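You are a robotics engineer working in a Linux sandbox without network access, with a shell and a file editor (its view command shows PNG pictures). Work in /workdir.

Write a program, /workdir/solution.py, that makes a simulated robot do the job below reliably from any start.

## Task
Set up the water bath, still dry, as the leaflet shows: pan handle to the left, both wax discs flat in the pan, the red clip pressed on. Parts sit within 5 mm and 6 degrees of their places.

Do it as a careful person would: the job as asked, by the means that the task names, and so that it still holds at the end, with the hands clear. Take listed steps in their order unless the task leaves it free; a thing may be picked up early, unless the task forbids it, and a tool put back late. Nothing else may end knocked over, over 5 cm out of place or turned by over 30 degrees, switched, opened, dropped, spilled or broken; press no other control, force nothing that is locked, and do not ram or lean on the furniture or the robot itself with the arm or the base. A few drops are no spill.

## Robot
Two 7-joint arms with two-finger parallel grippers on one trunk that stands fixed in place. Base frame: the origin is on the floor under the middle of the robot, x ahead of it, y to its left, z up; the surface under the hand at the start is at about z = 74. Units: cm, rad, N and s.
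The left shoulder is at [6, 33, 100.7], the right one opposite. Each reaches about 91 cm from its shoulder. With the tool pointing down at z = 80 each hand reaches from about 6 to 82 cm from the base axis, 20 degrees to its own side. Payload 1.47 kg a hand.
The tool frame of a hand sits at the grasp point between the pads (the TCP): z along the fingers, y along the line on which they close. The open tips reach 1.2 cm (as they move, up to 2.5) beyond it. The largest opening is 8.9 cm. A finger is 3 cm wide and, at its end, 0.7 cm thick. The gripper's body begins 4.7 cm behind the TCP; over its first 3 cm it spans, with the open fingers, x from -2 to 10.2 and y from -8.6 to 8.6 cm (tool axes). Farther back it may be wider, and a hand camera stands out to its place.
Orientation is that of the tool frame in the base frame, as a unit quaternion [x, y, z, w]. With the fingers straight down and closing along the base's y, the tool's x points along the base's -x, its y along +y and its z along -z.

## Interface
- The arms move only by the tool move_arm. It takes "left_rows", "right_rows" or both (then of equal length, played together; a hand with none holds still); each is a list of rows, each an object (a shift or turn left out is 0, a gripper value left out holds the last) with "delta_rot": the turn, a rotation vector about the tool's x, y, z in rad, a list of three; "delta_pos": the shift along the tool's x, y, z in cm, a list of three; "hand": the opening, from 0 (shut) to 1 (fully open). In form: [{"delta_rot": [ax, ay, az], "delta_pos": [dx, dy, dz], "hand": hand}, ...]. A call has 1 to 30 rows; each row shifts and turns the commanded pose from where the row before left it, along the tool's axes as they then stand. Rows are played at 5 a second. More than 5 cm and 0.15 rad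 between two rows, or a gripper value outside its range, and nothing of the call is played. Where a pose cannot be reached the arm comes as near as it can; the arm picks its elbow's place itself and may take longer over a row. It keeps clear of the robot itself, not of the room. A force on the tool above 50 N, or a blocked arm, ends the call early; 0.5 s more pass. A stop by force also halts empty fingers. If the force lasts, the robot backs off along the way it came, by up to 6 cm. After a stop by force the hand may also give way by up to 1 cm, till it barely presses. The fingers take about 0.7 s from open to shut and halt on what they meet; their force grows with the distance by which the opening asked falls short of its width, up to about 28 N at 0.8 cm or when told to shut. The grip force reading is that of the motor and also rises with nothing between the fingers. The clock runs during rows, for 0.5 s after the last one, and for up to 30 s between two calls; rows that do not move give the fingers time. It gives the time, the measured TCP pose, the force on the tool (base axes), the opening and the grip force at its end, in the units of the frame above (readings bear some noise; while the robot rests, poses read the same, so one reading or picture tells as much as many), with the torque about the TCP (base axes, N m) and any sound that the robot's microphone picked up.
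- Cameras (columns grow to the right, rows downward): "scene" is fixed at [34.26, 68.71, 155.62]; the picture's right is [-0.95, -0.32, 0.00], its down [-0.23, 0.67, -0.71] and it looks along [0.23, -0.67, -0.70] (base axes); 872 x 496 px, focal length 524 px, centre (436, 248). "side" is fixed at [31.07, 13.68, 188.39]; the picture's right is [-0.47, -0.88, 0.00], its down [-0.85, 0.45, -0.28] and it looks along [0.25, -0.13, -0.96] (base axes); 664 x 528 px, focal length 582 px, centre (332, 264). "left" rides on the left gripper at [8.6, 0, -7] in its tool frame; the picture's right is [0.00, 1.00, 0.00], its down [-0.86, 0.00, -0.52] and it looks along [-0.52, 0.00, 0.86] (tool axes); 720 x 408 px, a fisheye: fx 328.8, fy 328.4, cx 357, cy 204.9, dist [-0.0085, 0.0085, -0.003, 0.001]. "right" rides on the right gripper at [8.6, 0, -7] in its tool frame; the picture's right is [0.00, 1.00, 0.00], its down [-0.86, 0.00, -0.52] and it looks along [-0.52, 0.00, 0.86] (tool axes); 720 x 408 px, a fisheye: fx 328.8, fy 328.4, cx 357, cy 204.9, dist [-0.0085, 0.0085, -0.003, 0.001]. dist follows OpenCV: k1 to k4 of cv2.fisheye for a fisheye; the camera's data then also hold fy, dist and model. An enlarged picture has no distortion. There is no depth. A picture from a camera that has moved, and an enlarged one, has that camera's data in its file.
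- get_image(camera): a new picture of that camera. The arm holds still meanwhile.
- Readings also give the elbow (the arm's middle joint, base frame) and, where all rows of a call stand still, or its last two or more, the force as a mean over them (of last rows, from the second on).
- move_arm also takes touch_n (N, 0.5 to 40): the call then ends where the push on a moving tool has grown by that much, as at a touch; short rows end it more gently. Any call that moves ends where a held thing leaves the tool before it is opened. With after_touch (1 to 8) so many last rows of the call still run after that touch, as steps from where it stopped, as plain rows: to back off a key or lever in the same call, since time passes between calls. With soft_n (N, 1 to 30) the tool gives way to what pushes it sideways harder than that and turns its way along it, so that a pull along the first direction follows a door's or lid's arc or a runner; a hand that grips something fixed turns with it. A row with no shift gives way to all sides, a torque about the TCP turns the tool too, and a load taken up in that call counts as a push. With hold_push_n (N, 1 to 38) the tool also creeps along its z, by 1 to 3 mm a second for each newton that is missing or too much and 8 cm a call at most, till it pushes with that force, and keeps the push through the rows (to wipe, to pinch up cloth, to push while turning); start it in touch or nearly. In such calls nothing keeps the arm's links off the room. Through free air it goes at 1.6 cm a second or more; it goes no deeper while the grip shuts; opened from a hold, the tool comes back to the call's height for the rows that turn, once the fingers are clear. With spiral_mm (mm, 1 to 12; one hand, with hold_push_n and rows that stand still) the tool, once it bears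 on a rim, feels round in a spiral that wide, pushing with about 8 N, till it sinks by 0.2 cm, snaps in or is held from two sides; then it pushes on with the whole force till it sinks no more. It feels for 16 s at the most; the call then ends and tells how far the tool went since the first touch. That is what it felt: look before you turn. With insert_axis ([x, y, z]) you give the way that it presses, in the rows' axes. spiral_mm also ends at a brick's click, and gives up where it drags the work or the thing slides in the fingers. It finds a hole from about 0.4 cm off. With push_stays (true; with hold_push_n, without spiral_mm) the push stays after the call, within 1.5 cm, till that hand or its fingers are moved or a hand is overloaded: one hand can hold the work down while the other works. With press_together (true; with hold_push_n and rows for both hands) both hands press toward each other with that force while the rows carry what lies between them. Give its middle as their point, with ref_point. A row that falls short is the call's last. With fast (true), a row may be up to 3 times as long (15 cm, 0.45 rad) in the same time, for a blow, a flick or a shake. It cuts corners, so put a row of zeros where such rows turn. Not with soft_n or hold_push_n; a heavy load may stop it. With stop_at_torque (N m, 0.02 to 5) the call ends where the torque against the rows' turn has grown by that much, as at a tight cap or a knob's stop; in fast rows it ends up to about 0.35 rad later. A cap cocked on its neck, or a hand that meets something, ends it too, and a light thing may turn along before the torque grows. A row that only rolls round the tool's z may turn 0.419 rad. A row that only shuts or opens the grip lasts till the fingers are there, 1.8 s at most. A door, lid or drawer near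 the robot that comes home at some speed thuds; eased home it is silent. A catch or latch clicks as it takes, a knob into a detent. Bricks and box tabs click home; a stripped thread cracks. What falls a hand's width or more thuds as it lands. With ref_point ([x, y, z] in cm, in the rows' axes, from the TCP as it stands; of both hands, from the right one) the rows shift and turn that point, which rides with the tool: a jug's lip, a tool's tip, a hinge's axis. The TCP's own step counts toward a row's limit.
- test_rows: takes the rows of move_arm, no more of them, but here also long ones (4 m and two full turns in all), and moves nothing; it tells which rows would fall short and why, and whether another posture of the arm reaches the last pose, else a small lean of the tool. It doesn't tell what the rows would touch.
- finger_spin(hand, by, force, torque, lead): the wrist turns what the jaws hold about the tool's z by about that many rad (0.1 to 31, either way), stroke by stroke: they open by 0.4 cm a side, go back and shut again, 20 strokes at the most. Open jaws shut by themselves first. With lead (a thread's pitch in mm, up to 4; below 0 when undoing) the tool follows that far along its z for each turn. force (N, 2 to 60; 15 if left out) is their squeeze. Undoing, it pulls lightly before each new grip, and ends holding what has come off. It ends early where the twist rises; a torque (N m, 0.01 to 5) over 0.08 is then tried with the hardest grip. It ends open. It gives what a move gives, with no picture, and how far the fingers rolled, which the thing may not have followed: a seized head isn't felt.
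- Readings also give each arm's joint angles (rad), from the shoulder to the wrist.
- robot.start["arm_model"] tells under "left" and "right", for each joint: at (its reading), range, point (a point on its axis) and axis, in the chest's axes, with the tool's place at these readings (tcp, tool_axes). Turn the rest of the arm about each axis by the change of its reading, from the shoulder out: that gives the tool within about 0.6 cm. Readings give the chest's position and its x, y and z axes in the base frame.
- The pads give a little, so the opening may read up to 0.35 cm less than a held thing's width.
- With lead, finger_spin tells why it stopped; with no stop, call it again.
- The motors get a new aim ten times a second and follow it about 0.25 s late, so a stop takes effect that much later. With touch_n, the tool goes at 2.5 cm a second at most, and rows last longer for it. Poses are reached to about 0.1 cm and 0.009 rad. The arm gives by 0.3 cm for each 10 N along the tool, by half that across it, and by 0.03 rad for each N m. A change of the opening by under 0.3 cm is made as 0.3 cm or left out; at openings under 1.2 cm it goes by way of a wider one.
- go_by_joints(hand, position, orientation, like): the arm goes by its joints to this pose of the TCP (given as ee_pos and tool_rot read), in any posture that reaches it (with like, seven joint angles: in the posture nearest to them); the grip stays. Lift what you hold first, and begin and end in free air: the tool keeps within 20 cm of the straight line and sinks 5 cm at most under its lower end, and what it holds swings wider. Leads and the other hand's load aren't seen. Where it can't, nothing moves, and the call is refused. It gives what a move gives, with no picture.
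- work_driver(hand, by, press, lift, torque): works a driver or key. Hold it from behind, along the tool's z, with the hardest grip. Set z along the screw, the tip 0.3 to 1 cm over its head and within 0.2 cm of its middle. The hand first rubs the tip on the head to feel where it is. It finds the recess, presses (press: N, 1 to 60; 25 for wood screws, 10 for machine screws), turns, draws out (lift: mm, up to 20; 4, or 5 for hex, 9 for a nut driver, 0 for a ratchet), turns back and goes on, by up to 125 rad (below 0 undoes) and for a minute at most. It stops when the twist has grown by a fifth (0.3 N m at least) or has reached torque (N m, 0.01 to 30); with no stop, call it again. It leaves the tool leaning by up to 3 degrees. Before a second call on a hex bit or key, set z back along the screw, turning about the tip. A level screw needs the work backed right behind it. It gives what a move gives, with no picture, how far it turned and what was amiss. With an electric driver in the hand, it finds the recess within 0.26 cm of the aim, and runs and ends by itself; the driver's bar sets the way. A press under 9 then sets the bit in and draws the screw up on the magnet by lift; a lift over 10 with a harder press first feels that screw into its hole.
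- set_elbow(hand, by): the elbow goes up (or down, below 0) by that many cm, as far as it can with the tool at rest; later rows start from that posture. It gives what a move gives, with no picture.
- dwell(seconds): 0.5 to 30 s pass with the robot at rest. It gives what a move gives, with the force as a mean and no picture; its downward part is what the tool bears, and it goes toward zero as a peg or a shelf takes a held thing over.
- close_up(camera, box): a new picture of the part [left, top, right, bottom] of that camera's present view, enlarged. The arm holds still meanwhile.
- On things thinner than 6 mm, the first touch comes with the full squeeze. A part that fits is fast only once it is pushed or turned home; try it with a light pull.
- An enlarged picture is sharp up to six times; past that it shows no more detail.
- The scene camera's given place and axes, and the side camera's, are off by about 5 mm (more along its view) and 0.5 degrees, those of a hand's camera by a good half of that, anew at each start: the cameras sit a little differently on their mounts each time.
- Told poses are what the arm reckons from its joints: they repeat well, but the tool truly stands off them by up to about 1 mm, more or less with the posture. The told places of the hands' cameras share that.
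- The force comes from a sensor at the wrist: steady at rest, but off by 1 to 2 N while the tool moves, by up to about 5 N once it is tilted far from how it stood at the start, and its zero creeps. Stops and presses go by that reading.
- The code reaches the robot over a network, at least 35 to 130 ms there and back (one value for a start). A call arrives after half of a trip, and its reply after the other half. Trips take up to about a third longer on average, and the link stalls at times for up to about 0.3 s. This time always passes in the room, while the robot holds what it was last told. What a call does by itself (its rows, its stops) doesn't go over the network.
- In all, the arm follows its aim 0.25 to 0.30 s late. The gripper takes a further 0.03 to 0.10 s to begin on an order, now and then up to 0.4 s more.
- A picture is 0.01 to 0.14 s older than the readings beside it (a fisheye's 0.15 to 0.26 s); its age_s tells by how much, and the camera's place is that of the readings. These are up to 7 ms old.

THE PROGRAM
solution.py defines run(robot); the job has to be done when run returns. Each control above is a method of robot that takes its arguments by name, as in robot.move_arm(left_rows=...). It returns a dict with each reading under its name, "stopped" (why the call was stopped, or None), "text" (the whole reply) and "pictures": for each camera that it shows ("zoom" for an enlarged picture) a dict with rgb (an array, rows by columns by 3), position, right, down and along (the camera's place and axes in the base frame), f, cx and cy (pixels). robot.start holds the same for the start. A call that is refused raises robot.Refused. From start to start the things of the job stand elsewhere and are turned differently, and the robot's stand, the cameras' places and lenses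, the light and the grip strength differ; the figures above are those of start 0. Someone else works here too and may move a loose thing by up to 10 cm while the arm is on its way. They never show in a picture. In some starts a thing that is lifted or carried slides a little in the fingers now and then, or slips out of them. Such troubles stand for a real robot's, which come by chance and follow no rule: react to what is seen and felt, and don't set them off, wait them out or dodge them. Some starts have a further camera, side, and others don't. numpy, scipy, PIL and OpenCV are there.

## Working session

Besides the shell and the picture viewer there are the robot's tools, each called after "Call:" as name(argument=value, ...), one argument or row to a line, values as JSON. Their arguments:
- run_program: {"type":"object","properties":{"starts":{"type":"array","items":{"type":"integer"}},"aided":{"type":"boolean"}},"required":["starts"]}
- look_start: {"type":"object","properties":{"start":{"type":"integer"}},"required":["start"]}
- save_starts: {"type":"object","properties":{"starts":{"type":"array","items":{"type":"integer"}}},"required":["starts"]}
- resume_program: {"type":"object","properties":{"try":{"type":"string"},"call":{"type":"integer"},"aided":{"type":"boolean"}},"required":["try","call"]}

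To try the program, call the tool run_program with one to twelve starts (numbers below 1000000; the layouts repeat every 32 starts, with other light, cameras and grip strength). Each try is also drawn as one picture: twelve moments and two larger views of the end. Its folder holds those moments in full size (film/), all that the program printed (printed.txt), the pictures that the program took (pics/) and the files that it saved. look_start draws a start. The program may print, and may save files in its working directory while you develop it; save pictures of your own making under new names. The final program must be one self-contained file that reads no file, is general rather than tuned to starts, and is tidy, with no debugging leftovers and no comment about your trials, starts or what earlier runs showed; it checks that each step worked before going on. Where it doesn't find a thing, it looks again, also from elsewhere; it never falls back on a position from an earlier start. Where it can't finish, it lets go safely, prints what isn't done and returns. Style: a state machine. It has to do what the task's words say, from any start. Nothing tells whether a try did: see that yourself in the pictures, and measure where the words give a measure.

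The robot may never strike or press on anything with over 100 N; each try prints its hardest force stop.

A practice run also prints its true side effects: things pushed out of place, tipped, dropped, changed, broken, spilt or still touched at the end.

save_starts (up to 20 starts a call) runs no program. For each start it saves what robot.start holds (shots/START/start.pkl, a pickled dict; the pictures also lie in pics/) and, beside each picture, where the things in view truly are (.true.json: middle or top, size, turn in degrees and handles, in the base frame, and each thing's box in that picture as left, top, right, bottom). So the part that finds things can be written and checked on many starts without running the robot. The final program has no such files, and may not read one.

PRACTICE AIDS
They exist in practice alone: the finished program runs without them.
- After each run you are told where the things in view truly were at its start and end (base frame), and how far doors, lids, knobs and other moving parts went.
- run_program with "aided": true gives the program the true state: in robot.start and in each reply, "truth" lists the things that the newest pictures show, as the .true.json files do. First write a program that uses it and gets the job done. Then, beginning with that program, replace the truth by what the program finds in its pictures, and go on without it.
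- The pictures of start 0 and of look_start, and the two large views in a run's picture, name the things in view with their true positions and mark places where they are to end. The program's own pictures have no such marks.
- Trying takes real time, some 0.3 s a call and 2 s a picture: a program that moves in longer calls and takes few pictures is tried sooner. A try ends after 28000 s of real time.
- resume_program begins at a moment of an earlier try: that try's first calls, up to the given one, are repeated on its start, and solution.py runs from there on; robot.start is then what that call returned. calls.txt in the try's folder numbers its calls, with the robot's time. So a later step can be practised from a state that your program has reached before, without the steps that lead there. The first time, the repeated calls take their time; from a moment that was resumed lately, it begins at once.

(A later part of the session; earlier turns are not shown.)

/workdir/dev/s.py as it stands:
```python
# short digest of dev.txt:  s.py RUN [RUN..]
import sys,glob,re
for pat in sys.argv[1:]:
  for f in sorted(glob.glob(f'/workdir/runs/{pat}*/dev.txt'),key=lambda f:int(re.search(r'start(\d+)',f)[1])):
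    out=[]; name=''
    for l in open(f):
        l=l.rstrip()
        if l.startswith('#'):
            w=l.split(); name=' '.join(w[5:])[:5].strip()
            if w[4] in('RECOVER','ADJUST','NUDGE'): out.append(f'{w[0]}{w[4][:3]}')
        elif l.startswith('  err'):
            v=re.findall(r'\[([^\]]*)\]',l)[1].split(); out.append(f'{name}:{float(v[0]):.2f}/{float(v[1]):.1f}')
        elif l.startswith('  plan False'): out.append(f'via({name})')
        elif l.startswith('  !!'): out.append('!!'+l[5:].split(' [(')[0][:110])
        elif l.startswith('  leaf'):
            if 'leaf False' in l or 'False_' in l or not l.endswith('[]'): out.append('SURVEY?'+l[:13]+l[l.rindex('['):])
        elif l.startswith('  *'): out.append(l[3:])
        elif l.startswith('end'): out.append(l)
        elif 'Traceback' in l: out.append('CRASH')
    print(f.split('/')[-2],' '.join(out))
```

Call:
run_program(
  starts=[9,13,15,16,18,19,41,43,50,44,37,52],
)

```text
start 9: the program ran to its end; ended at 3926 s after 2085 calls; force stops 0; side effects: none; picture: runs/040_start9/film.png
truly, at the start (base frame, cm): enamel pot middle [71.9, 36.7, 78.3], turned 48.0 degrees; trivet middle [49.2, 20.9, 76.1], turned 119.0 degrees; steam collar middle [72.0, -30.2, 76.7], turned -179.0 degrees; melting pan middle [52.3, -18.1, 80.4], turned 114.0 degrees; wax disc middle [62.3, 18.0, 76.1], turned -110.0 degrees; wax disc middle [72.5, 19.6, 76.1], turned -72.0 degrees; dial thermometer middle [48.7, -2.5, 77.2], turned 123.0 degrees; thermometer clip middle [64.5, -10.6, 76.9], turned -90.0 degrees; wax warmer middle [62.4, 3.0, 78.2], turned -90.0 degrees; yellow work board middle [62.0, 3.0, 76.9], turned -90.0 degrees
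truly, at the end (base frame, cm): enamel pot middle [63.0, 3.0, 84.1], turned -90.0 degrees; trivet middle [61.8, 3.7, 82.3], turned 150.0 degrees; steam collar middle [62.9, 3.2, 87.8], turned -90.0 degrees; melting pan middle [62.9, 8.1, 88.2], turned -89.0 degrees; wax disc middle [62.8, 3.2, 85.9], turned -153.0 degrees; wax disc middle [63.1, 3.1, 84.3], turned -179.0 degrees; dial thermometer middle [61.5, -22.4, 79.7], turned -84.0 degrees; thermometer clip middle [63.0, -0.5, 92.8], turned -89.0 degrees
pick: the lower wax disc is not where it was
place: the pan sits badly in the fingers
carry: the clip is not where it was
choose: the thermometer is not in sight
choose: the thermometer is not in sight
choose: the thermometer is not in sight
choose: the thermometer is not in sight
choose: the thermometer is not in sight
choose: the thermometer is not in sight
choose: the thermometer is not in sight
choose: the thermometer is not in sight
pick: the right arm stopped in row 7 (right hand): the held thing left the tool; the commanded pose is now the measured one
choose: the thermometer is not in sight
choose: the thermometer is not in sight
choose: the thermometer is not in sight
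choose: the thermometer is not in sight
choose: the thermometer is not in sight
choose: the thermometer is not in sight
choose: the thermometer is not in sight
choose: the thermometer is not in sight
choose: the thermometer is not in sight
choose: the thermometer is not in sight
choose: the thermometer is not in sight
choose: the thermometer is not in sight
Not done: the thermometer is not in place

start 13: the program ran to its end; ended at 856 s after 468 calls; force stops 0; side effects: none; picture: runs/040_start13/film.png
truly, at the start (base frame, cm): enamel pot middle [74.7, 33.2, 78.3], turned -158.0 degrees; trivet middle [54.5, 25.5, 76.1], turned -94.0 degrees; steam collar middle [73.5, -33.6, 76.7], turned 77.0 degrees; melting pan middle [56.3, -37.9, 80.4], turned 97.0 degrees; wax disc middle [58.5, 12.5, 76.1], turned -90.0 degrees; wax disc middle [78.8, 12.7, 76.1], turned 86.0 degrees; dial thermometer middle [70.5, -19.0, 77.2], turned 143.0 degrees; thermometer clip middle [64.2, -13.1, 76.4], turned -7.0 degrees; wax warmer middle [67.4, -2.0, 78.2], turned -90.0 degrees; yellow work board middle [67.0, -2.0, 76.9], turned -90.0 degrees
truly, at the end (base frame, cm): enamel pot middle [68.0, -2.0, 84.1], turned 89.0 degrees; trivet middle [66.9, -1.3, 82.3], turned 150.0 degrees; steam collar middle [68.0, -1.9, 87.8], turned 90.0 degrees; melting pan middle [68.0, 2.8, 88.2], turned -90.0 degrees; wax disc middle [68.1, -1.9, 84.3], turned -149.0 degrees; wax disc middle [68.2, -1.8, 85.9], turned -157.0 degrees; dial thermometer middle [68.2, -4.8, 91.7], turned 167.0 degrees; thermometer clip middle [68.1, -5.7, 92.8], turned -91.0 degrees
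The water bath is set up.

start 15: the program ran to its end; ended at 1218 s after 650 calls; force stops 0; side effects: thermometer is still touched; picture: runs/040_start15/film.png
truly, at the start (base frame, cm): enamel pot middle [72.2, 26.6, 78.3], turned 162.0 degrees; trivet middle [52.4, 21.0, 76.1], turned -156.0 degrees; steam collar middle [69.0, -40.3, 76.7], turned -93.0 degrees; melting pan middle [53.5, -36.6, 80.4], turned 83.0 degrees; wax disc middle [61.7, 7.0, 76.1], turned 122.0 degrees; wax disc middle [70.6, 7.6, 76.1], turned -96.0 degrees; dial thermometer middle [49.4, -13.7, 77.2], turned 129.0 degrees; thermometer clip middle [75.9, -17.3, 76.4], turned 134.0 degrees; wax warmer middle [62.4, -7.0, 78.2], turned -90.0 degrees
truly, at the end (base frame, cm): enamel pot middle [63.1, -6.9, 84.1], turned 90.0 degrees; trivet middle [63.0, -8.3, 82.3], turned -90.0 degrees; steam collar middle [63.1, -6.9, 87.8], turned -90.0 degrees; melting pan middle [63.0, -1.9, 88.2], turned -89.0 degrees; wax disc middle [63.1, -6.8, 85.9], turned -131.0 degrees; wax disc middle [63.0, -6.8, 84.3], turned -86.0 degrees; dial thermometer middle [63.0, -9.4, 99.8], turned 40.0 degrees; thermometer clip middle [63.1, -10.5, 92.8], turned -90.0 degrees; wax warmer middle [62.4, -7.0, 78.2], turned -90.0 degrees; yellow work board middle [62.0, -7.0, 76.9], turned -90.0 degrees; water bath leaflet middle [93.6, -0.4, 87.3], turned -92.0 degrees
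pick: the upper wax disc is not where it was
place: the clip catches on its way down
   ~^^^^^^
  File "solution.py", line 2256, in align
    worker.watch()
    ~~~~~~~~~~~~^^
  File "solution.py", line 2431, in watch
    ims.append(np.hstack([overlay(v,sh,ft.pose,oth) for v in vs]))
               ~~~~~~~~~^^^^^^^^^^^^^^^^^^^^^^^^^^^^^^^^^^^^^^^^^
    return _nx.concatenate(arrs, 1, dtype=dtype, casting=casting)
           ~~~~~~~~~~~~~~~^^^^^^^^^^^^^^^^^^^^^^^^^^^^^^^^^^^^^^^
ValueError: need at least one array to concatenate

start 16: the program ran to its end; ended at 995 s after 572 calls; force stops 0; side effects: thermometer is still touched; picture: runs/040_start16/film.png
truly, at the start (base frame, cm): enamel pot middle [76.4, 36.0, 78.3], turned 77.0 degrees; trivet middle [50.4, 33.1, 76.1], turned 28.0 degrees; steam collar middle [69.0, -25.5, 76.7], turned -90.0 degrees; melting pan middle [48.8, -28.0, 80.4], turned 35.0 degrees; wax disc middle [53.6, 19.8, 76.1], turned -179.0 degrees; wax disc middle [67.3, 19.0, 76.1], turned 176.0 degrees; dial thermometer middle [75.0, -9.0, 77.2], turned -162.0 degrees; thermometer clip middle [60.4, -9.6, 76.4], turned -74.0 degrees; wax warmer middle [62.4, 3.0, 78.2], turned -90.0 degrees; yellow work board middle [62.0, 3.0, 76.9], turned -90.0 degrees
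truly, at the end (base frame, cm): enamel pot middle [63.0, 3.0, 84.1], turned 90.0 degrees; trivet middle [63.0, 1.6, 82.3], turned -90.0 degrees; steam collar middle [63.0, 3.2, 87.8], turned -90.0 degrees; melting pan middle [63.0, 7.9, 88.2], turned -91.0 degrees; wax disc middle [62.8, 3.1, 84.3], turned -125.0 degrees; wax disc middle [63.0, 3.0, 85.9], turned 173.0 degrees; dial thermometer middle [63.1, 0.0, 99.9], turned -56.0 degrees; thermometer clip middle [62.9, -0.6, 92.8], turned -93.0 degrees; wax warmer middle [62.4, 3.0, 78.2], turned -90.0 degrees; yellow work board middle [62.0, 3.0, 76.9], turned -90.0 degrees; water bath leaflet middle [94.3, 2.7, 87.3], turned -83.0 degrees
pick: the right arm stopped in row 6 (right hand): the held thing left the tool; the commanded pose is now the measured one
check: the thermometer is not where it was
   ~^^^^^^
  File "solution.py", line 2256, in align
    worker.watch()
    ~~~~~~~~~~~~^^
  File "solution.py", line 2431, in watch
    ims.append(np.hstack([overlay(v,sh,ft.pose,oth) for v in vs]))
               ~~~~~~~~~^^^^^^^^^^^^^^^^^^^^^^^^^^^^^^^^^^^^^^^^^
    return _nx.concatenate(arrs, 1, dtype=dtype, casting=casting)
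           ~~~~~~~~~~~~~~~^^^^^^^^^^^^^^^^^^^^^^^^^^^^^^^^^^^^^^^
ValueError: need at least one array to concatenate

start 18: the program ran to its end; ended at 887 s after 480 calls; force stops 0; side effects: none; picture: runs/040_start18/film.png
truly, at the start (base frame, cm): enamel pot middle [74.8, 29.1, 78.3], turned -157.0 degrees; trivet middle [47.2, 31.6, 76.0], turned -171.0 degrees; steam collar middle [69.0, -37.4, 76.7], turned 108.0 degrees; melting pan middle [52.5, -32.2, 80.4], turned -90.0 degrees; wax disc middle [53.2, 11.1, 76.1], turned -45.0 degrees; wax disc middle [72.9, 7.6, 76.1], turned 57.0 degrees; dial thermometer middle [74.6, -2.2, 77.2], turned 27.0 degrees; thermometer clip middle [54.6, -18.5, 76.4], turned 68.0 degrees; wax warmer middle [62.4, -7.0, 78.2], turned -90.0 degrees; yellow work board middle [62.0, -7.0, 76.9], turned -90.0 degrees
truly, at the end (base frame, cm): enamel pot middle [63.0, -7.0, 84.1], turned 90.0 degrees; trivet middle [64.3, -6.4, 82.3], turned 30.0 degrees; steam collar middle [63.1, -6.9, 87.8], turned 90.0 degrees; melting pan middle [62.9, -2.2, 88.2], turned -88.0 degrees; wax disc middle [63.2, -7.2, 84.3], turned 107.0 degrees; wax disc middle [63.0, -6.9, 85.9], turned 41.0 degrees; dial thermometer middle [63.2, -9.9, 91.7], turned 3.0 degrees; thermometer clip middle [63.2, -10.7, 92.8], turned -88.0 degrees
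The water bath is set up.

start 19: the program ran to its end; ended at 1192 s after 685 calls; force stops 0; side effects: none; picture: runs/040_start19/film.png
truly, at the start (base frame, cm): enamel pot middle [72.1, 27.2, 78.3], turned 176.0 degrees; trivet middle [55.9, 34.1, 76.1], turned -174.0 degrees; steam collar middle [75.0, -27.2, 76.7], turned 85.0 degrees; melting pan middle [59.0, -23.3, 80.4], turned -83.0 degrees; wax disc middle [54.3, 10.7, 76.1], turned -157.0 degrees; wax disc middle [68.0, 12.5, 76.1], turned -90.0 degrees; dial thermometer middle [75.4, 10.8, 77.2], turned 71.0 degrees; thermometer clip middle [74.4, -13.7, 76.4], turned 156.0 degrees; wax warmer middle [67.4, -2.0, 78.2], turned -90.0 degrees
truly, at the end (base frame, cm): enamel pot middle [68.0, -1.9, 84.1], turned 90.0 degrees; trivet middle [68.0, -3.3, 82.3], turned -90.0 degrees; steam collar middle [68.2, -1.9, 87.8], turned 90.0 degrees; melting pan middle [67.9, 2.8, 88.2], turned -88.0 degrees; wax disc middle [68.0, -1.9, 84.3], turned 102.0 degrees; wax disc middle [68.3, -1.9, 85.9], turned 91.0 degrees; dial thermometer middle [68.3, -5.0, 91.7], turned 28.0 degrees; thermometer clip middle [68.3, -5.8, 92.8], turned -89.0 degrees
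place: the clip catches on its way down
The water bath is set up.

start 41: the program ran to its end; ended at 1081 s after 588 calls; force stops 0; side effects: none; picture: runs/040_start41/film.png
truly, at the start (base frame, cm): enamel pot middle [71.9, 36.7, 78.3], turned 48.0 degrees; trivet middle [49.2, 20.9, 76.1], turned 119.0 degrees; steam collar middle [72.0, -30.2, 76.7], turned -179.0 degrees; melting pan middle [52.3, -18.1, 80.4], turned 114.0 degrees; wax disc middle [62.3, 18.0, 76.1], turned -110.0 degrees; wax disc middle [72.5, 19.6, 76.1], turned -72.0 degrees; dial thermometer middle [48.7, -2.5, 77.2], turned 123.0 degrees; thermometer clip middle [64.5, -10.6, 76.9], turned -90.0 degrees
truly, at the end (base frame, cm): enamel pot middle [62.9, 3.1, 84.1], turned 90.0 degrees; trivet middle [61.7, 3.7, 82.3], turned 150.0 degrees; steam collar middle [62.9, 3.3, 87.8], turned -89.0 degrees; melting pan middle [62.8, 7.8, 88.2], turned -90.0 degrees; wax disc middle [62.6, 2.9, 84.3], turned -157.0 degrees; wax disc middle [62.6, 2.9, 85.9], turned 31.0 degrees; dial thermometer middle [62.7, 0.2, 91.7], turned -108.0 degrees; thermometer clip middle [62.8, -0.7, 92.8], turned -90.0 degrees
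pick: the fingers met something on their way to the thermometer
The water bath is set up.

start 43: the program ran to its end; ended at 1090 s after 632 calls; force stops 0; side effects: none; picture: runs/040_start43/film.png
truly, at the start (base frame, cm): enamel pot middle [71.1, 35.4, 78.3], turned -90.0 degrees; trivet middle [49.2, 24.1, 76.1], turned -84.0 degrees; steam collar middle [72.3, -28.4, 76.7], turned -176.0 degrees; melting pan middle [51.3, -32.7, 80.4], turned -49.0 degrees; wax disc middle [48.8, 8.3, 76.1], turned 102.0 degrees; wax disc middle [63.0, 17.5, 76.1], turned -90.0 degrees; dial thermometer middle [74.8, -2.0, 77.2], turned -142.0 degrees; thermometer clip middle [64.6, -9.1, 76.4], turned 179.0 degrees; wax warmer middle [62.4, 3.0, 78.2], turned -90.0 degrees; yellow work board middle [62.0, 3.0, 76.9], turned -90.0 degrees
truly, at the end (base frame, cm): enamel pot middle [62.9, 3.1, 84.1], turned -90.0 degrees; trivet middle [62.9, 1.7, 82.3], turned -90.0 degrees; steam collar middle [62.6, 3.0, 87.8], turned -90.0 degrees; melting pan middle [62.8, 7.9, 88.2], turned -89.0 degrees; wax disc middle [62.8, 3.1, 84.3], turned -108.0 degrees; wax disc middle [62.7, 3.1, 85.9], turned -58.0 degrees; dial thermometer middle [62.9, 0.3, 91.7], turned -24.0 degrees; thermometer clip middle [62.9, -0.7, 92.8], turned -89.0 degrees
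place: the pan sits badly in the fingers
The water bath is set up.

start 50: the program ran to its end; ended at 852 s after 470 calls; force stops 0; side effects: none; picture: runs/040_start50/film.png
truly, at the start (base frame, cm): enamel pot middle [74.8, 29.1, 78.3], turned -157.0 degrees; trivet middle [47.2, 31.6, 76.0], turned -171.0 degrees; steam collar middle [69.0, -37.4, 76.7], turned 108.0 degrees; melting pan middle [52.5, -32.2, 80.4], turned -90.0 degrees; wax disc middle [53.2, 11.1, 76.1], turned -45.0 degrees; wax disc middle [72.9, 7.6, 76.1], turned 57.0 degrees; dial thermometer middle [74.6, -2.2, 77.2], turned 27.0 degrees; thermometer clip middle [54.6, -18.5, 76.4], turned 68.0 degrees; wax warmer middle [62.4, -7.0, 78.2], turned -90.0 degrees; yellow work board middle [62.0, -7.0, 76.9], turned -90.0 degrees
truly, at the end (base frame, cm): enamel pot middle [62.9, -7.0, 84.1], turned 90.0 degrees; trivet middle [64.1, -6.4, 82.3], turned 31.0 degrees; steam collar middle [63.0, -7.0, 87.8], turned 90.0 degrees; melting pan middle [63.0, -2.1, 88.2], turned -88.0 degrees; wax disc middle [63.1, -6.7, 84.3], turned -90.0 degrees; wax disc middle [63.0, -6.8, 85.9], turned 42.0 degrees; dial thermometer middle [63.2, -9.7, 91.7], turned -10.0 degrees; thermometer clip middle [63.2, -10.6, 92.8], turned -89.0 degrees
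The water bath is set up.

start 44: the program ran to its end; ended at 1058 s after 588 calls; force stops 0; side effects: none; picture: runs/040_start44/film.png
truly, at the start (base frame, cm): enamel pot middle [65.3, 34.9, 78.3], turned -151.0 degrees; trivet middle [44.1, 30.1, 75.7], turned 139.0 degrees; steam collar middle [71.5, -37.5, 76.7], turned 7.0 degrees; melting pan middle [51.6, -30.8, 80.4], turned -58.0 degrees; wax disc middle [51.5, 9.5, 76.1], turned 92.0 degrees; wax disc middle [63.0, 12.5, 76.1], turned -90.0 degrees; dial thermometer middle [73.1, -17.4, 77.2], turned 102.0 degrees; thermometer clip middle [60.9, -16.1, 76.4], turned -127.0 degrees; wax warmer middle [62.4, -2.0, 78.2], turned -90.0 degrees; yellow work board middle [62.0, -2.0, 76.9], turned -90.0 degrees
truly, at the end (base frame, cm): enamel pot middle [63.0, -1.9, 84.1], turned -89.0 degrees; trivet middle [61.9, -1.2, 82.3], turned 151.0 degrees; steam collar middle [63.0, -1.9, 87.8], turned 91.0 degrees; melting pan middle [63.0, 2.8, 88.2], turned -91.0 degrees; wax disc middle [62.9, -2.0, 85.9], turned 92.0 degrees; wax disc middle [62.7, -2.0, 84.3], turned 28.0 degrees; dial thermometer middle [62.9, -5.0, 91.7], turned -97.0 degrees; thermometer clip middle [62.9, -5.8, 92.8], turned -91.0 degrees
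pick: the right arm stopped in row 9 (right hand): the held thing left the tool; the commanded pose is now the measured one
drag: the lower wax disc cannot be grasped where it lies
The water bath is set up.

start 37: the program ran to its end; ended at 761 s after 430 calls; force stops 0; side effects: none; picture: runs/040_start37/film.png
truly, at the start (base frame, cm): enamel pot middle [74.2, 39.9, 78.3], turned 16.0 degrees; trivet middle [46.6, 29.1, 76.1], turned -133.0 degrees; steam collar middle [69.0, -30.9, 76.7], turned -111.0 degrees; melting pan middle [52.5, -22.2, 80.4], turned -90.0 degrees; wax disc middle [51.3, 15.3, 76.1], turned -179.0 degrees; wax disc middle [72.2, 16.8, 76.1], turned -158.0 degrees; dial thermometer middle [63.5, 16.6, 77.2], turned 155.0 degrees; thermometer clip middle [54.8, -9.2, 76.4], turned -159.0 degrees; wax warmer middle [62.4, 3.0, 78.2], turned -90.0 degrees; yellow work board middle [62.0, 3.0, 76.9], turned -90.0 degrees
truly, at the end (base frame, cm): enamel pot middle [63.1, 3.1, 84.1], turned -90.0 degrees; trivet middle [64.3, 3.8, 82.3], turned 30.0 degrees; steam collar middle [63.0, 3.1, 87.8], turned -90.0 degrees; melting pan middle [63.0, 8.1, 88.2], turned -89.0 degrees; wax disc middle [63.0, 3.2, 84.3], turned 137.0 degrees; wax disc middle [63.1, 3.2, 85.9], turned 53.0 degrees; dial thermometer middle [63.1, 0.4, 91.7], turned -3.0 degrees; thermometer clip middle [63.1, -0.4, 92.8], turned -89.0 degrees
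The water bath is set up.

start 52: the program ran to its end; ended at 1025 s after 564 calls; force stops 0; side effects: none; picture: runs/040_start52/film.png
truly, at the start (base frame, cm): enamel pot middle [69.4, 48.3, 78.3], turned -139.0 degrees; trivet middle [48.6, 41.6, 76.1], turned -29.0 degrees; steam collar middle [69.0, -15.5, 76.7], turned -90.0 degrees; melting pan middle [49.5, -15.5, 80.4], turned 52.0 degrees; wax disc middle [53.5, 27.5, 76.1], turned -90.0 degrees; wax disc middle [72.9, 25.6, 76.1], turned 1.0 degrees; dial thermometer middle [74.5, 8.7, 77.2], turned 52.0 degrees; thermometer clip middle [61.3, -1.0, 76.4], turned 100.0 degrees; wax warmer middle [62.4, 13.0, 78.2], turned -90.0 degrees; yellow work board middle [62.0, 13.0, 76.9], turned -90.0 degrees
truly, at the end (base frame, cm): enamel pot middle [62.9, 12.9, 84.1], turned -90.0 degrees; trivet middle [62.9, 11.4, 82.3], turned -90.0 degrees; steam collar middle [62.8, 12.8, 87.8], turned -90.0 degrees; melting pan middle [62.9, 17.5, 88.2], turned -90.0 degrees; wax disc middle [62.6, 12.5, 84.3], turned -136.0 degrees; wax disc middle [62.5, 12.4, 85.9], turned 133.0 degrees; dial thermometer middle [62.9, 9.8, 91.7], turned -4.0 degrees; thermometer clip middle [62.9, 9.0, 92.8], turned -90.0 degrees
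place: the pan sits badly in the fingers
Not done: the upper wax disc is not within its tolerance
```

```bash
cd /workdir; python3 dev/s.py 040 | cut -c1-1100 | sed 's/the commanded pose is now //g'
```

```text
040_start9 via(lower) !!Lost('the lower wax disc is not where it was') #48REC via(therm) pot:0.15/0.5 trive:0.06/0.1 colla:0.23/0.2 pan:0.20/0.1 lower:0.15/0.0 upper:0.96/0.0 #313NUD upper:0.14/0.0 clip:0.21/3.9 #422ADJ therm:0.22/0.0 #499ADJ !!Trouble('the pan sits badly in the fingers') #510REC #559ADJ !!Lost('the clip is not where it was') #629REC SURVEY?  leaf True c['thermometer'] !!Lost('the thermometer is not in sight') #702REC SURVEY?  leaf True c['thermometer'] #770NUD upper:0.09/0.0 #785NUD upper:0.15/0.0 !!Lost('the thermometer is not in sight') #798REC SURVEY?  leaf True c['thermometer'] !!Lost('the thermometer is not in sight') #862REC SURVEY?  leaf True c['thermometer'] !!Lost('the thermometer is not in sight') #930REC SURVEY?  leaf True c['thermometer'] !!Lost('the thermometer is not in sight') #994REC SURVEY?  leaf True c['thermometer'] !!Lost('the thermometer is not in sight') #1059REC SURVEY?  leaf True c['thermometer'] !!Lost('the thermometer is not in sight') #1123REC SURVEY?  leaf True c['thermometer'] !!Lost('the thermometer is not in sight') #1189REC via(therm)
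040_start13 via(upper) via(therm) pot:0.05/0.7 trive:0.09/0.1 colla:0.18/0.1 pan:0.12/0.1 lower:0.12/0.0 upper:0.19/0.0 clip:0.20/2.7 #397NUD therm:0.13/0.0  FINAL pot:0.07/0.6 tri:0.09/0.1 col:0.19/0.1 pan:0.18/0.3 low:0.18/0.0 upp:0.27/0.0 cli:0.14/2.2 the:0.14/0.0 end #468 t856 w915
040_start15 via(upper) via(therm) pot:0.12/0.1 trive:0.09/0.2 colla:0.11/0.3 pan:0.14/0.0 lower:0.16/0.0 !!Lost('the upper wax disc is not where it was') #277REC via(upper) upper:0.14/0.0 !!Trouble('the clip catches on its way down') #481REC clip:0.20/2.8 !!ValueError('need at least one array to concatenate') CRASH end #650 t1218 w1328
040_start16 via(therm) pot:0.24/0.1 trive:0.12/0.2 !!Trouble('the right arm stopped in row 6 (right hand): the held thing left the tool;  #153REC colla:0.13/0.1 pan:0.07/0.1 lower:0.07/0.0 upper:0.42/0.0 #327NUD upper:0.22/0.0 clip:0.21/2.0 !!Lost('the thermometer is not where it was') #476REC !!ValueError('need at least one array to concatenate') CRASH end #572 t995 w1064
040_start18 via(therm) pot:0.08/0.4 trive:0.15/0.0 colla:0.15/0.4 pan:0.13/0.3 lower:0.24/0.0 upper:0.20/0.0 clip:0.13/2.3 therm:0.35/0.0 #478NUD  FINAL pot:0.20/0.4 tri:0.10/0.0 col:0.14/0.5 pan:0.13/1.6 low:0.31/0.0 upp:0.06/0.0 cli:0.30/2.4 the:0.34/0.0 end #480 t887 w958
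040_start19 via(upper) via(clip) via(therm) pot:0.09/0.3 trive:0.08/0.1 colla:0.23/0.4 pan:0.18/0.0 lower:0.32/0.0 upper:0.40/0.0 #322NUD !!Trouble('the clip catches on its way down') #418REC clip:0.08/1.0 #557ADJ #557ADJ therm:0.31/1.6  FINAL pot:0.15/0.3 tri:0.06/0.1 col:0.21/0.6 pan:0.19/2.1 low:0.37/0.1 upp:0.33/0.0 cli:0.21/2.6 the:0.27/0.0 end #685 t1192 w1290
040_start37 pot:0.06/0.4 trive:0.07/0.1 colla:0.13/0.2 pan:0.09/0.6 lower:0.07/0.0 upper:0.13/0.0 clip:0.08/1.4 therm:0.23/0.0  FINAL pot:0.25/0.4 tri:0.13/0.0 col:0.11/0.4 pan:0.21/0.6 low:0.12/0.0 upp:0.13/0.0 cli:0.22/0.1 the:0.23/0.0 end #430 t761 w843
040_start41 via(lower) via(therm) !!Lost('the fingers met something on their way to the thermometer') #75REC via(therm) pot:0.12/0.2 trive:0.08/0.3 colla:0.16/0.1 pan:0.14/0.7 lower:0.19/0.0 upper:0.20/0.0 clip:0.09/1.2 therm:0.26/0.0 #544ADJ #585ADJ #585NUD  FINAL pot:0.15/0.2 tri:0.10/0.3 col:0.33/0.7 pan:0.15/0.0 low:0.29/0.4 upp:0.31/0.0 cli:0.21/0.4 the:0.20/1.3 end #588 t1081 w1142
040_start43 via(upper) via(clip) via(therm) pot:0.07/0.2 trive:0.10/0.3 colla:0.18/0.1 pan:0.09/0.0 lower:0.91/0.0 upper:0.25/0.0 #332NUD upper:0.99/0.0 #346NUD upper:0.15/0.0 clip:0.24/2.1 therm:0.40/1.7 #531ADJ !!Trouble('the pan sits badly in the fingers') #542REC #589ADJ #630ADJ #630NUD  FINAL pot:0.15/0.2 tri:0.05/0.3 col:0.40/0.3 pan:0.05/0.3 low:0.22/0.3 upp:0.33/0.0 cli:0.37/1.7 the:0.31/2.1 end #632 t1090 w1154
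040_start44 via(lower) via(therm) !!Trouble('the right arm stopped in row 9 (right hand): the held thing left the tool;  #80REC via(therm) pot:0.12/0.3 trive:0.15/0.5 colla:0.16/0.8 pan:0.07/0.1 !!Trouble('the lower wax disc cannot be grasped where it lies') #310REC lower:0.36/0.0 upper:0.36/0.0 #385NUD upper:0.22/0.0 #399NUD #399NUD upper:0.19/0.0 clip:0.10/0.5 therm:0.30/0.0  FINAL pot:0.19/0.3 tri:0.15/0.5 col:0.12/0.6 pan:0.18/1.2 low:0.37/0.0 upp:0.14/0.0 cli:0.18/1.4 the:0.32/0.0 end #588 t1058 w1117
040_start50 via(therm) pot:0.08/0.4 trive:0.15/0.3 colla:0.10/0.3 pan:0.10/0.0 lower:0.52/0.0 upper:0.74/0.0 #282NUD upper:0.60/0.0 #297NUD upper:0.06/0.0 clip:0.03/2.2 therm:0.21/0.0  FINAL pot:0.07/0.4 tri:0.15/0.3 col:0.08/0.4 pan:0.16/1.5 low:0.22/0.0 upp:0.16/0.0 cli:0.21/1.0 the:0.21/0.0 end #470 t852 w914
040_start52 via(therm) pot:0.03/0.3 trive:0.09/0.1 colla:0.10/0.2 pan:0.15/0.5 lower:0.11/0.0 upper:0.13/0.0 clip:0.08/2.7 therm:0.35/0.0 #462ADJ !!Trouble('the pan sits badly in the fingers') #473REC #520ADJ #562NUD  FINAL pot:0.07/0.4 tri:0.07/0.1 col:0.23/0.4 pan:0.18/0.1 low:0.42/0.2 upp:0.55/0.0 cli:0.45/1.8 the:0.42/0.6 end #564 t1025 w1061
```

```bash
cd /workdir; awk '/^#499/,/^#702/' runs/040_start9/dev.txt | sed -E 's/w[0-9]+ cpu[0-9]+//; s/\[\(array.*//' | cut -c1-190; awk '/^#1189/,/^#1400/' runs/040_start9/dev.txt | sed -E 's/w[0-9]+ cpu[0-9]+//; s/\[\(array.*//' | grep -v -E 'inspect (col|pan|upp|clip)|leaf' | cut -c1-190 | head -24; ls runs/040_start9/survey*
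```

```text
#499 t919  CHOOSE thermometer
#499 t919  ADJUST pan
  #502 glance pan 0.82 [0.82] 332 d [-0.02 -0.03 -0.   -0.   -0.    0.  ] at [62.99  3.48 83.16] tilt 0.0 hd -90.8
#507 t934  PLACE pan
  #510 measure_grip pan 0.72 [0.72] 166 d [ 0.08 -0.17 -0.01 -0.49 -0.06 -1.33] at [62.88  3.41 84.03] tilt 0.5 hd -92.2
  !! Trouble('the pan sits badly in the fingers') 
#510 t936  RECOVER pan
#513 t941  SURVEY pan
  leaf True cal [(np.True_, array([-0.11,  0.06,  0.55, -0.01, -0.47, -0.25])), (np.True_, array([ 0.15,  0.14,  0.49, -0.23,  0.02, -0.01]))] []
#532 t967  REVIEW pan
  #539 inspect collar 0.86 [0.87 0.86] 298 d [-0.15  0.1   0.1  -0.   -0.    0.06] at [62.8   3.32 86.51] tilt 0.0 hd 89.7
  #546 inspect pan 0.59 [0.64 0.54] 838 d [-0.26  0.09 -0.74 -0.27  0.5  -3.45] at [62.65  3.46 83.27] tilt 0.0 hd -95.7
  #552 inspect upper wax disc 0.67 [0.69 0.66] 244 d [-0.33 -0.05  0.17 -0.    0.    0.  ] at [62.81  3.33 85.34] tilt 0.0 hd -45.0
  #559 inspect thermometer 0.84 [0.84 0.84] 215 d [-0.19 -0.11  0.09  0.   -0.   -0.  ] at [62.81  0.6  95.11] tilt 0.0 hd -105.3
#559 t1019  CHOOSE pan
#559 t1019  ADJUST pan
  #564 glance pan 0.52 [0.52] 276 d [ 0.13 -0.04 -0.    0.   -0.   -0.  ] at [62.77  3.42 83.27] tilt 0.0 hd -95.7
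#569 t1041  PLACE pan
  #572 measure_grip pan 0.83 [0.83] 239 d [ 0.52  0.16  0.01 -0.86 -0.47  7.42] at [62.64  3.5  84.18] tilt 1.1 hd -88.4
   #573 move_arm stop: stopped in row 15 (left hand): touch [] [-0.7 -0.2 -1.4]
#576 t1052  REVIEW pan
  #582 inspect collar 0.84 [0.86 0.82] 313 d [ 0.09 -0.05 -0.1   0.    0.   -0.06] at [62.9   3.27 86.41] tilt 0.0 hd 89.7
  #588 inspect pan 0.73 [0.73 0.74] 825 d [ 0.01  0.   -0.07 -0.06 -0.18  0.15] at [62.91  3.23 83.15] tilt 0.0 hd -89.7
  #595 inspect upper wax disc 0.74 [0.82 0.66] 240 d [ 0.06  0.06 -0.1  -0.06 -0.18  0.  ] at [63.14  3.17 85.19] tilt 0.0 hd -39.1
  #602 inspect thermometer 0.78 [0.76 0.8 ] 209 d [-0.47 -0.04 -0.08 -0.06 -0.18  0.  ] at [62.92  0.34 94.96] tilt 0.0 hd -99.4
#602 t1090  CHOOSE pan
#602 t1090  CHECK thermometer
  #609 inspect thermometer 0.78 [0.8  0.76] 211 d [-0.01  0.    0.03 -0.   -0.    0.  ] at [62.92  0.35 94.99] tilt 0.0 hd -99.4
#609 t1097  PLAN thermometer
  plan True 1.5 r w3.78 g5.4 c0.2 sl35 at[61.82  0.85 96.28] cam156 -> r w3.78 g4.5 c0.2 sl35 at[62.57  1.04 96.37] cam140
#609 t1097  PICK thermometer
  #616 glance thermometer 0.6 [0.6] 147 d [ 0.05 -0.04  0.   -0.    0.    0.  ] at [62.97  0.31 94.99] tilt 0.0 hd -99.4
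  #623 measure_grip thermometer 0.77 [0.77] 147 d [-0.12 -0.02  0.05  0.62 -0.57 -0.43] at [ 62.9    0.45 103.94] tilt 1.2 hd -99.5
#623 t1128  CARRY thermometer
  #627 measure_grip thermometer 0.77 [0.77] 145 d [-0.05 -0.01  0.05 -0.11 -0.19  0.08] at [ 63.43   0.3  103.15] tilt 0.4 hd -114.9
  #629 glance clip 0.33 [0.33] 216 d [0. 0. 0. 0. 0. 0.] at [63.56 -0.56 91.88] tilt 0.2 hd -84.7
  !! Lost('the clip is not where it was') 
#629 t1134  RECOVER thermometer
   #635 move_arm stop: stopped in row 11 (right hand): touch [] [ 0.8 -0.7  0.3]
#637 t1154  SURVEY thermometer
  leaf True cal [(np.True_, array([-0.11,  0.06,  0.55, -0.01, -0.47, -0.25])), (np.True_, array([ 0.15,  0.14,  0.49, -0.23,  0.02, -0.01]))] ['thermometer']
#675 t1226  REVIEW thermometer
  #681 inspect collar 0.79 [0.77 0.82] 317 d [-0.1   0.08  0.14 -0.    0.    0.03] at [62.79  3.35 86.55] tilt 0.0 hd 89.7
  #688 inspect pan 0.76 [0.76 0.75] 869 d [-0.06  0.08  0.13  0.    0.    0.6 ] at [62.85  3.3  83.28] tilt 0.0 hd -89.1
  #695 inspect upper wax disc 0.82 [0.73 0.92] 241 d [-0.05  0.17  0.13  0.    0.   -0.  ] at [63.09  3.34 85.32] tilt 0.0 hd -39.1
  #702 inspect clip 0.87 [0.87 0.86] 423 d [-0.64  0.18  0.02 -0.06 -0.18 -4.2 ] at [62.93 -0.38 91.91] tilt 0.0 hd -88.9
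#702 t1281  CHOOSE thermometer
#1189 t2244  CHOOSE thermometer
  !! Lost('the thermometer is not in sight') 
#1189 t2244  RECOVER thermometer
#1190 t2245  SURVEY thermometer
#1228 t2314  REVIEW thermometer
#1253 t2368  CHOOSE thermometer
#1253 t2368  CHECK thermometer
  #1260 inspect thermometer 0.8 [0.8  0.81] 342 d [ 0.01 -0.01  0.02 -0.25 -0.56 -0.  ] at [ 61.46 -21.06  76.77] tilt 179.6 hd 175.6
#1260 t2385  PLAN thermometer
  plan False 3.2 r w0.28 g1.9 c0.4 sl45 at[ 61.73 -22.65  81.35] cam101 -> r w0.28 g1.0 c0.4 sl45 at[ 55.03 -17.96  78.92] cam-45
#1260 t2385  PICK thermometer
  #1263 glance thermometer 0.73 [0.73] 145 d [ 0.02 -0.03  0.    0.05  0.05  0.  ] at [ 61.48 -21.1   76.77] tilt 179.6 hd 175.6
   #1268 move_arm stop: stopped in row 7 (right hand): the held thing left the tool; the commanded pose is now the measured one [] [ 0.1 -0.8 -0.2]
  !! Trouble('the right arm stopped in row 7 (right hand): the held thing left the tool; the commanded pose is now the measured one') 
#1268 t2411  RECOVER thermometer
#1270 t2415  SURVEY thermometer
#1309 t2488  REVIEW thermometer
#1336 t2541  CHOOSE thermometer
  !! Lost('the thermometer is not in sight') 
#1336 t2541  RECOVER thermometer
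#1337 t2543  SURVEY thermometer
#1376 t2611  REVIEW thermometer
#1405 t2665  CHOOSE thermometer
  !! Lost('the thermometer is not in sight') 
runs/040_start9/survey1014.pkl
runs/040_start9/survey1034.pkl
runs/040_start9/survey1079.pkl
runs/040_start9/survey1098.pkl
runs/040_start9/survey1144.pkl
runs/040_start9/survey1164.pkl
runs/040_start9/survey1209.pkl
runs/040_start9/survey1289.pkl
runs/040_start9/survey1309.pkl
runs/040_start9/survey1357.pkl
runs/040_start9/survey1376.pkl
runs/040_start9/survey1426.pkl
runs/040_start9/survey1446.pkl
runs/040_start9/survey1494.pkl
runs/040_start9/survey1513.pkl
runs/040_start9/survey1561.pkl
runs/040_start9/survey1581.pkl
runs/040_start9/survey1629.pkl
runs/040_start9/survey1648.pkl
runs/040_start9/survey1696.pkl
runs/040_start9/survey1716.pkl
runs/040_start9/survey1764.pkl
runs/040_start9/survey1783.pkl
runs/040_start9/survey1832.pkl
runs/040_start9/survey1852.pkl
runs/040_start9/survey1900.pkl
runs/040_start9/survey1919.pkl
runs/040_start9/survey1967.pkl
runs/040_start9/survey1987.pkl
runs/040_start9/survey2035.pkl
runs/040_start9/survey2054.pkl
runs/040_start9/survey656.pkl
runs/040_start9/survey675.pkl
runs/040_start9/survey723.pkl
runs/040_start9/survey743.pkl
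runs/040_start9/survey818.pkl
runs/040_start9/survey837.pkl
runs/040_start9/survey883.pkl
runs/040_start9/survey904.pkl
runs/040_start9/survey950.pkl
runs/040_start9/survey969.pkl
```

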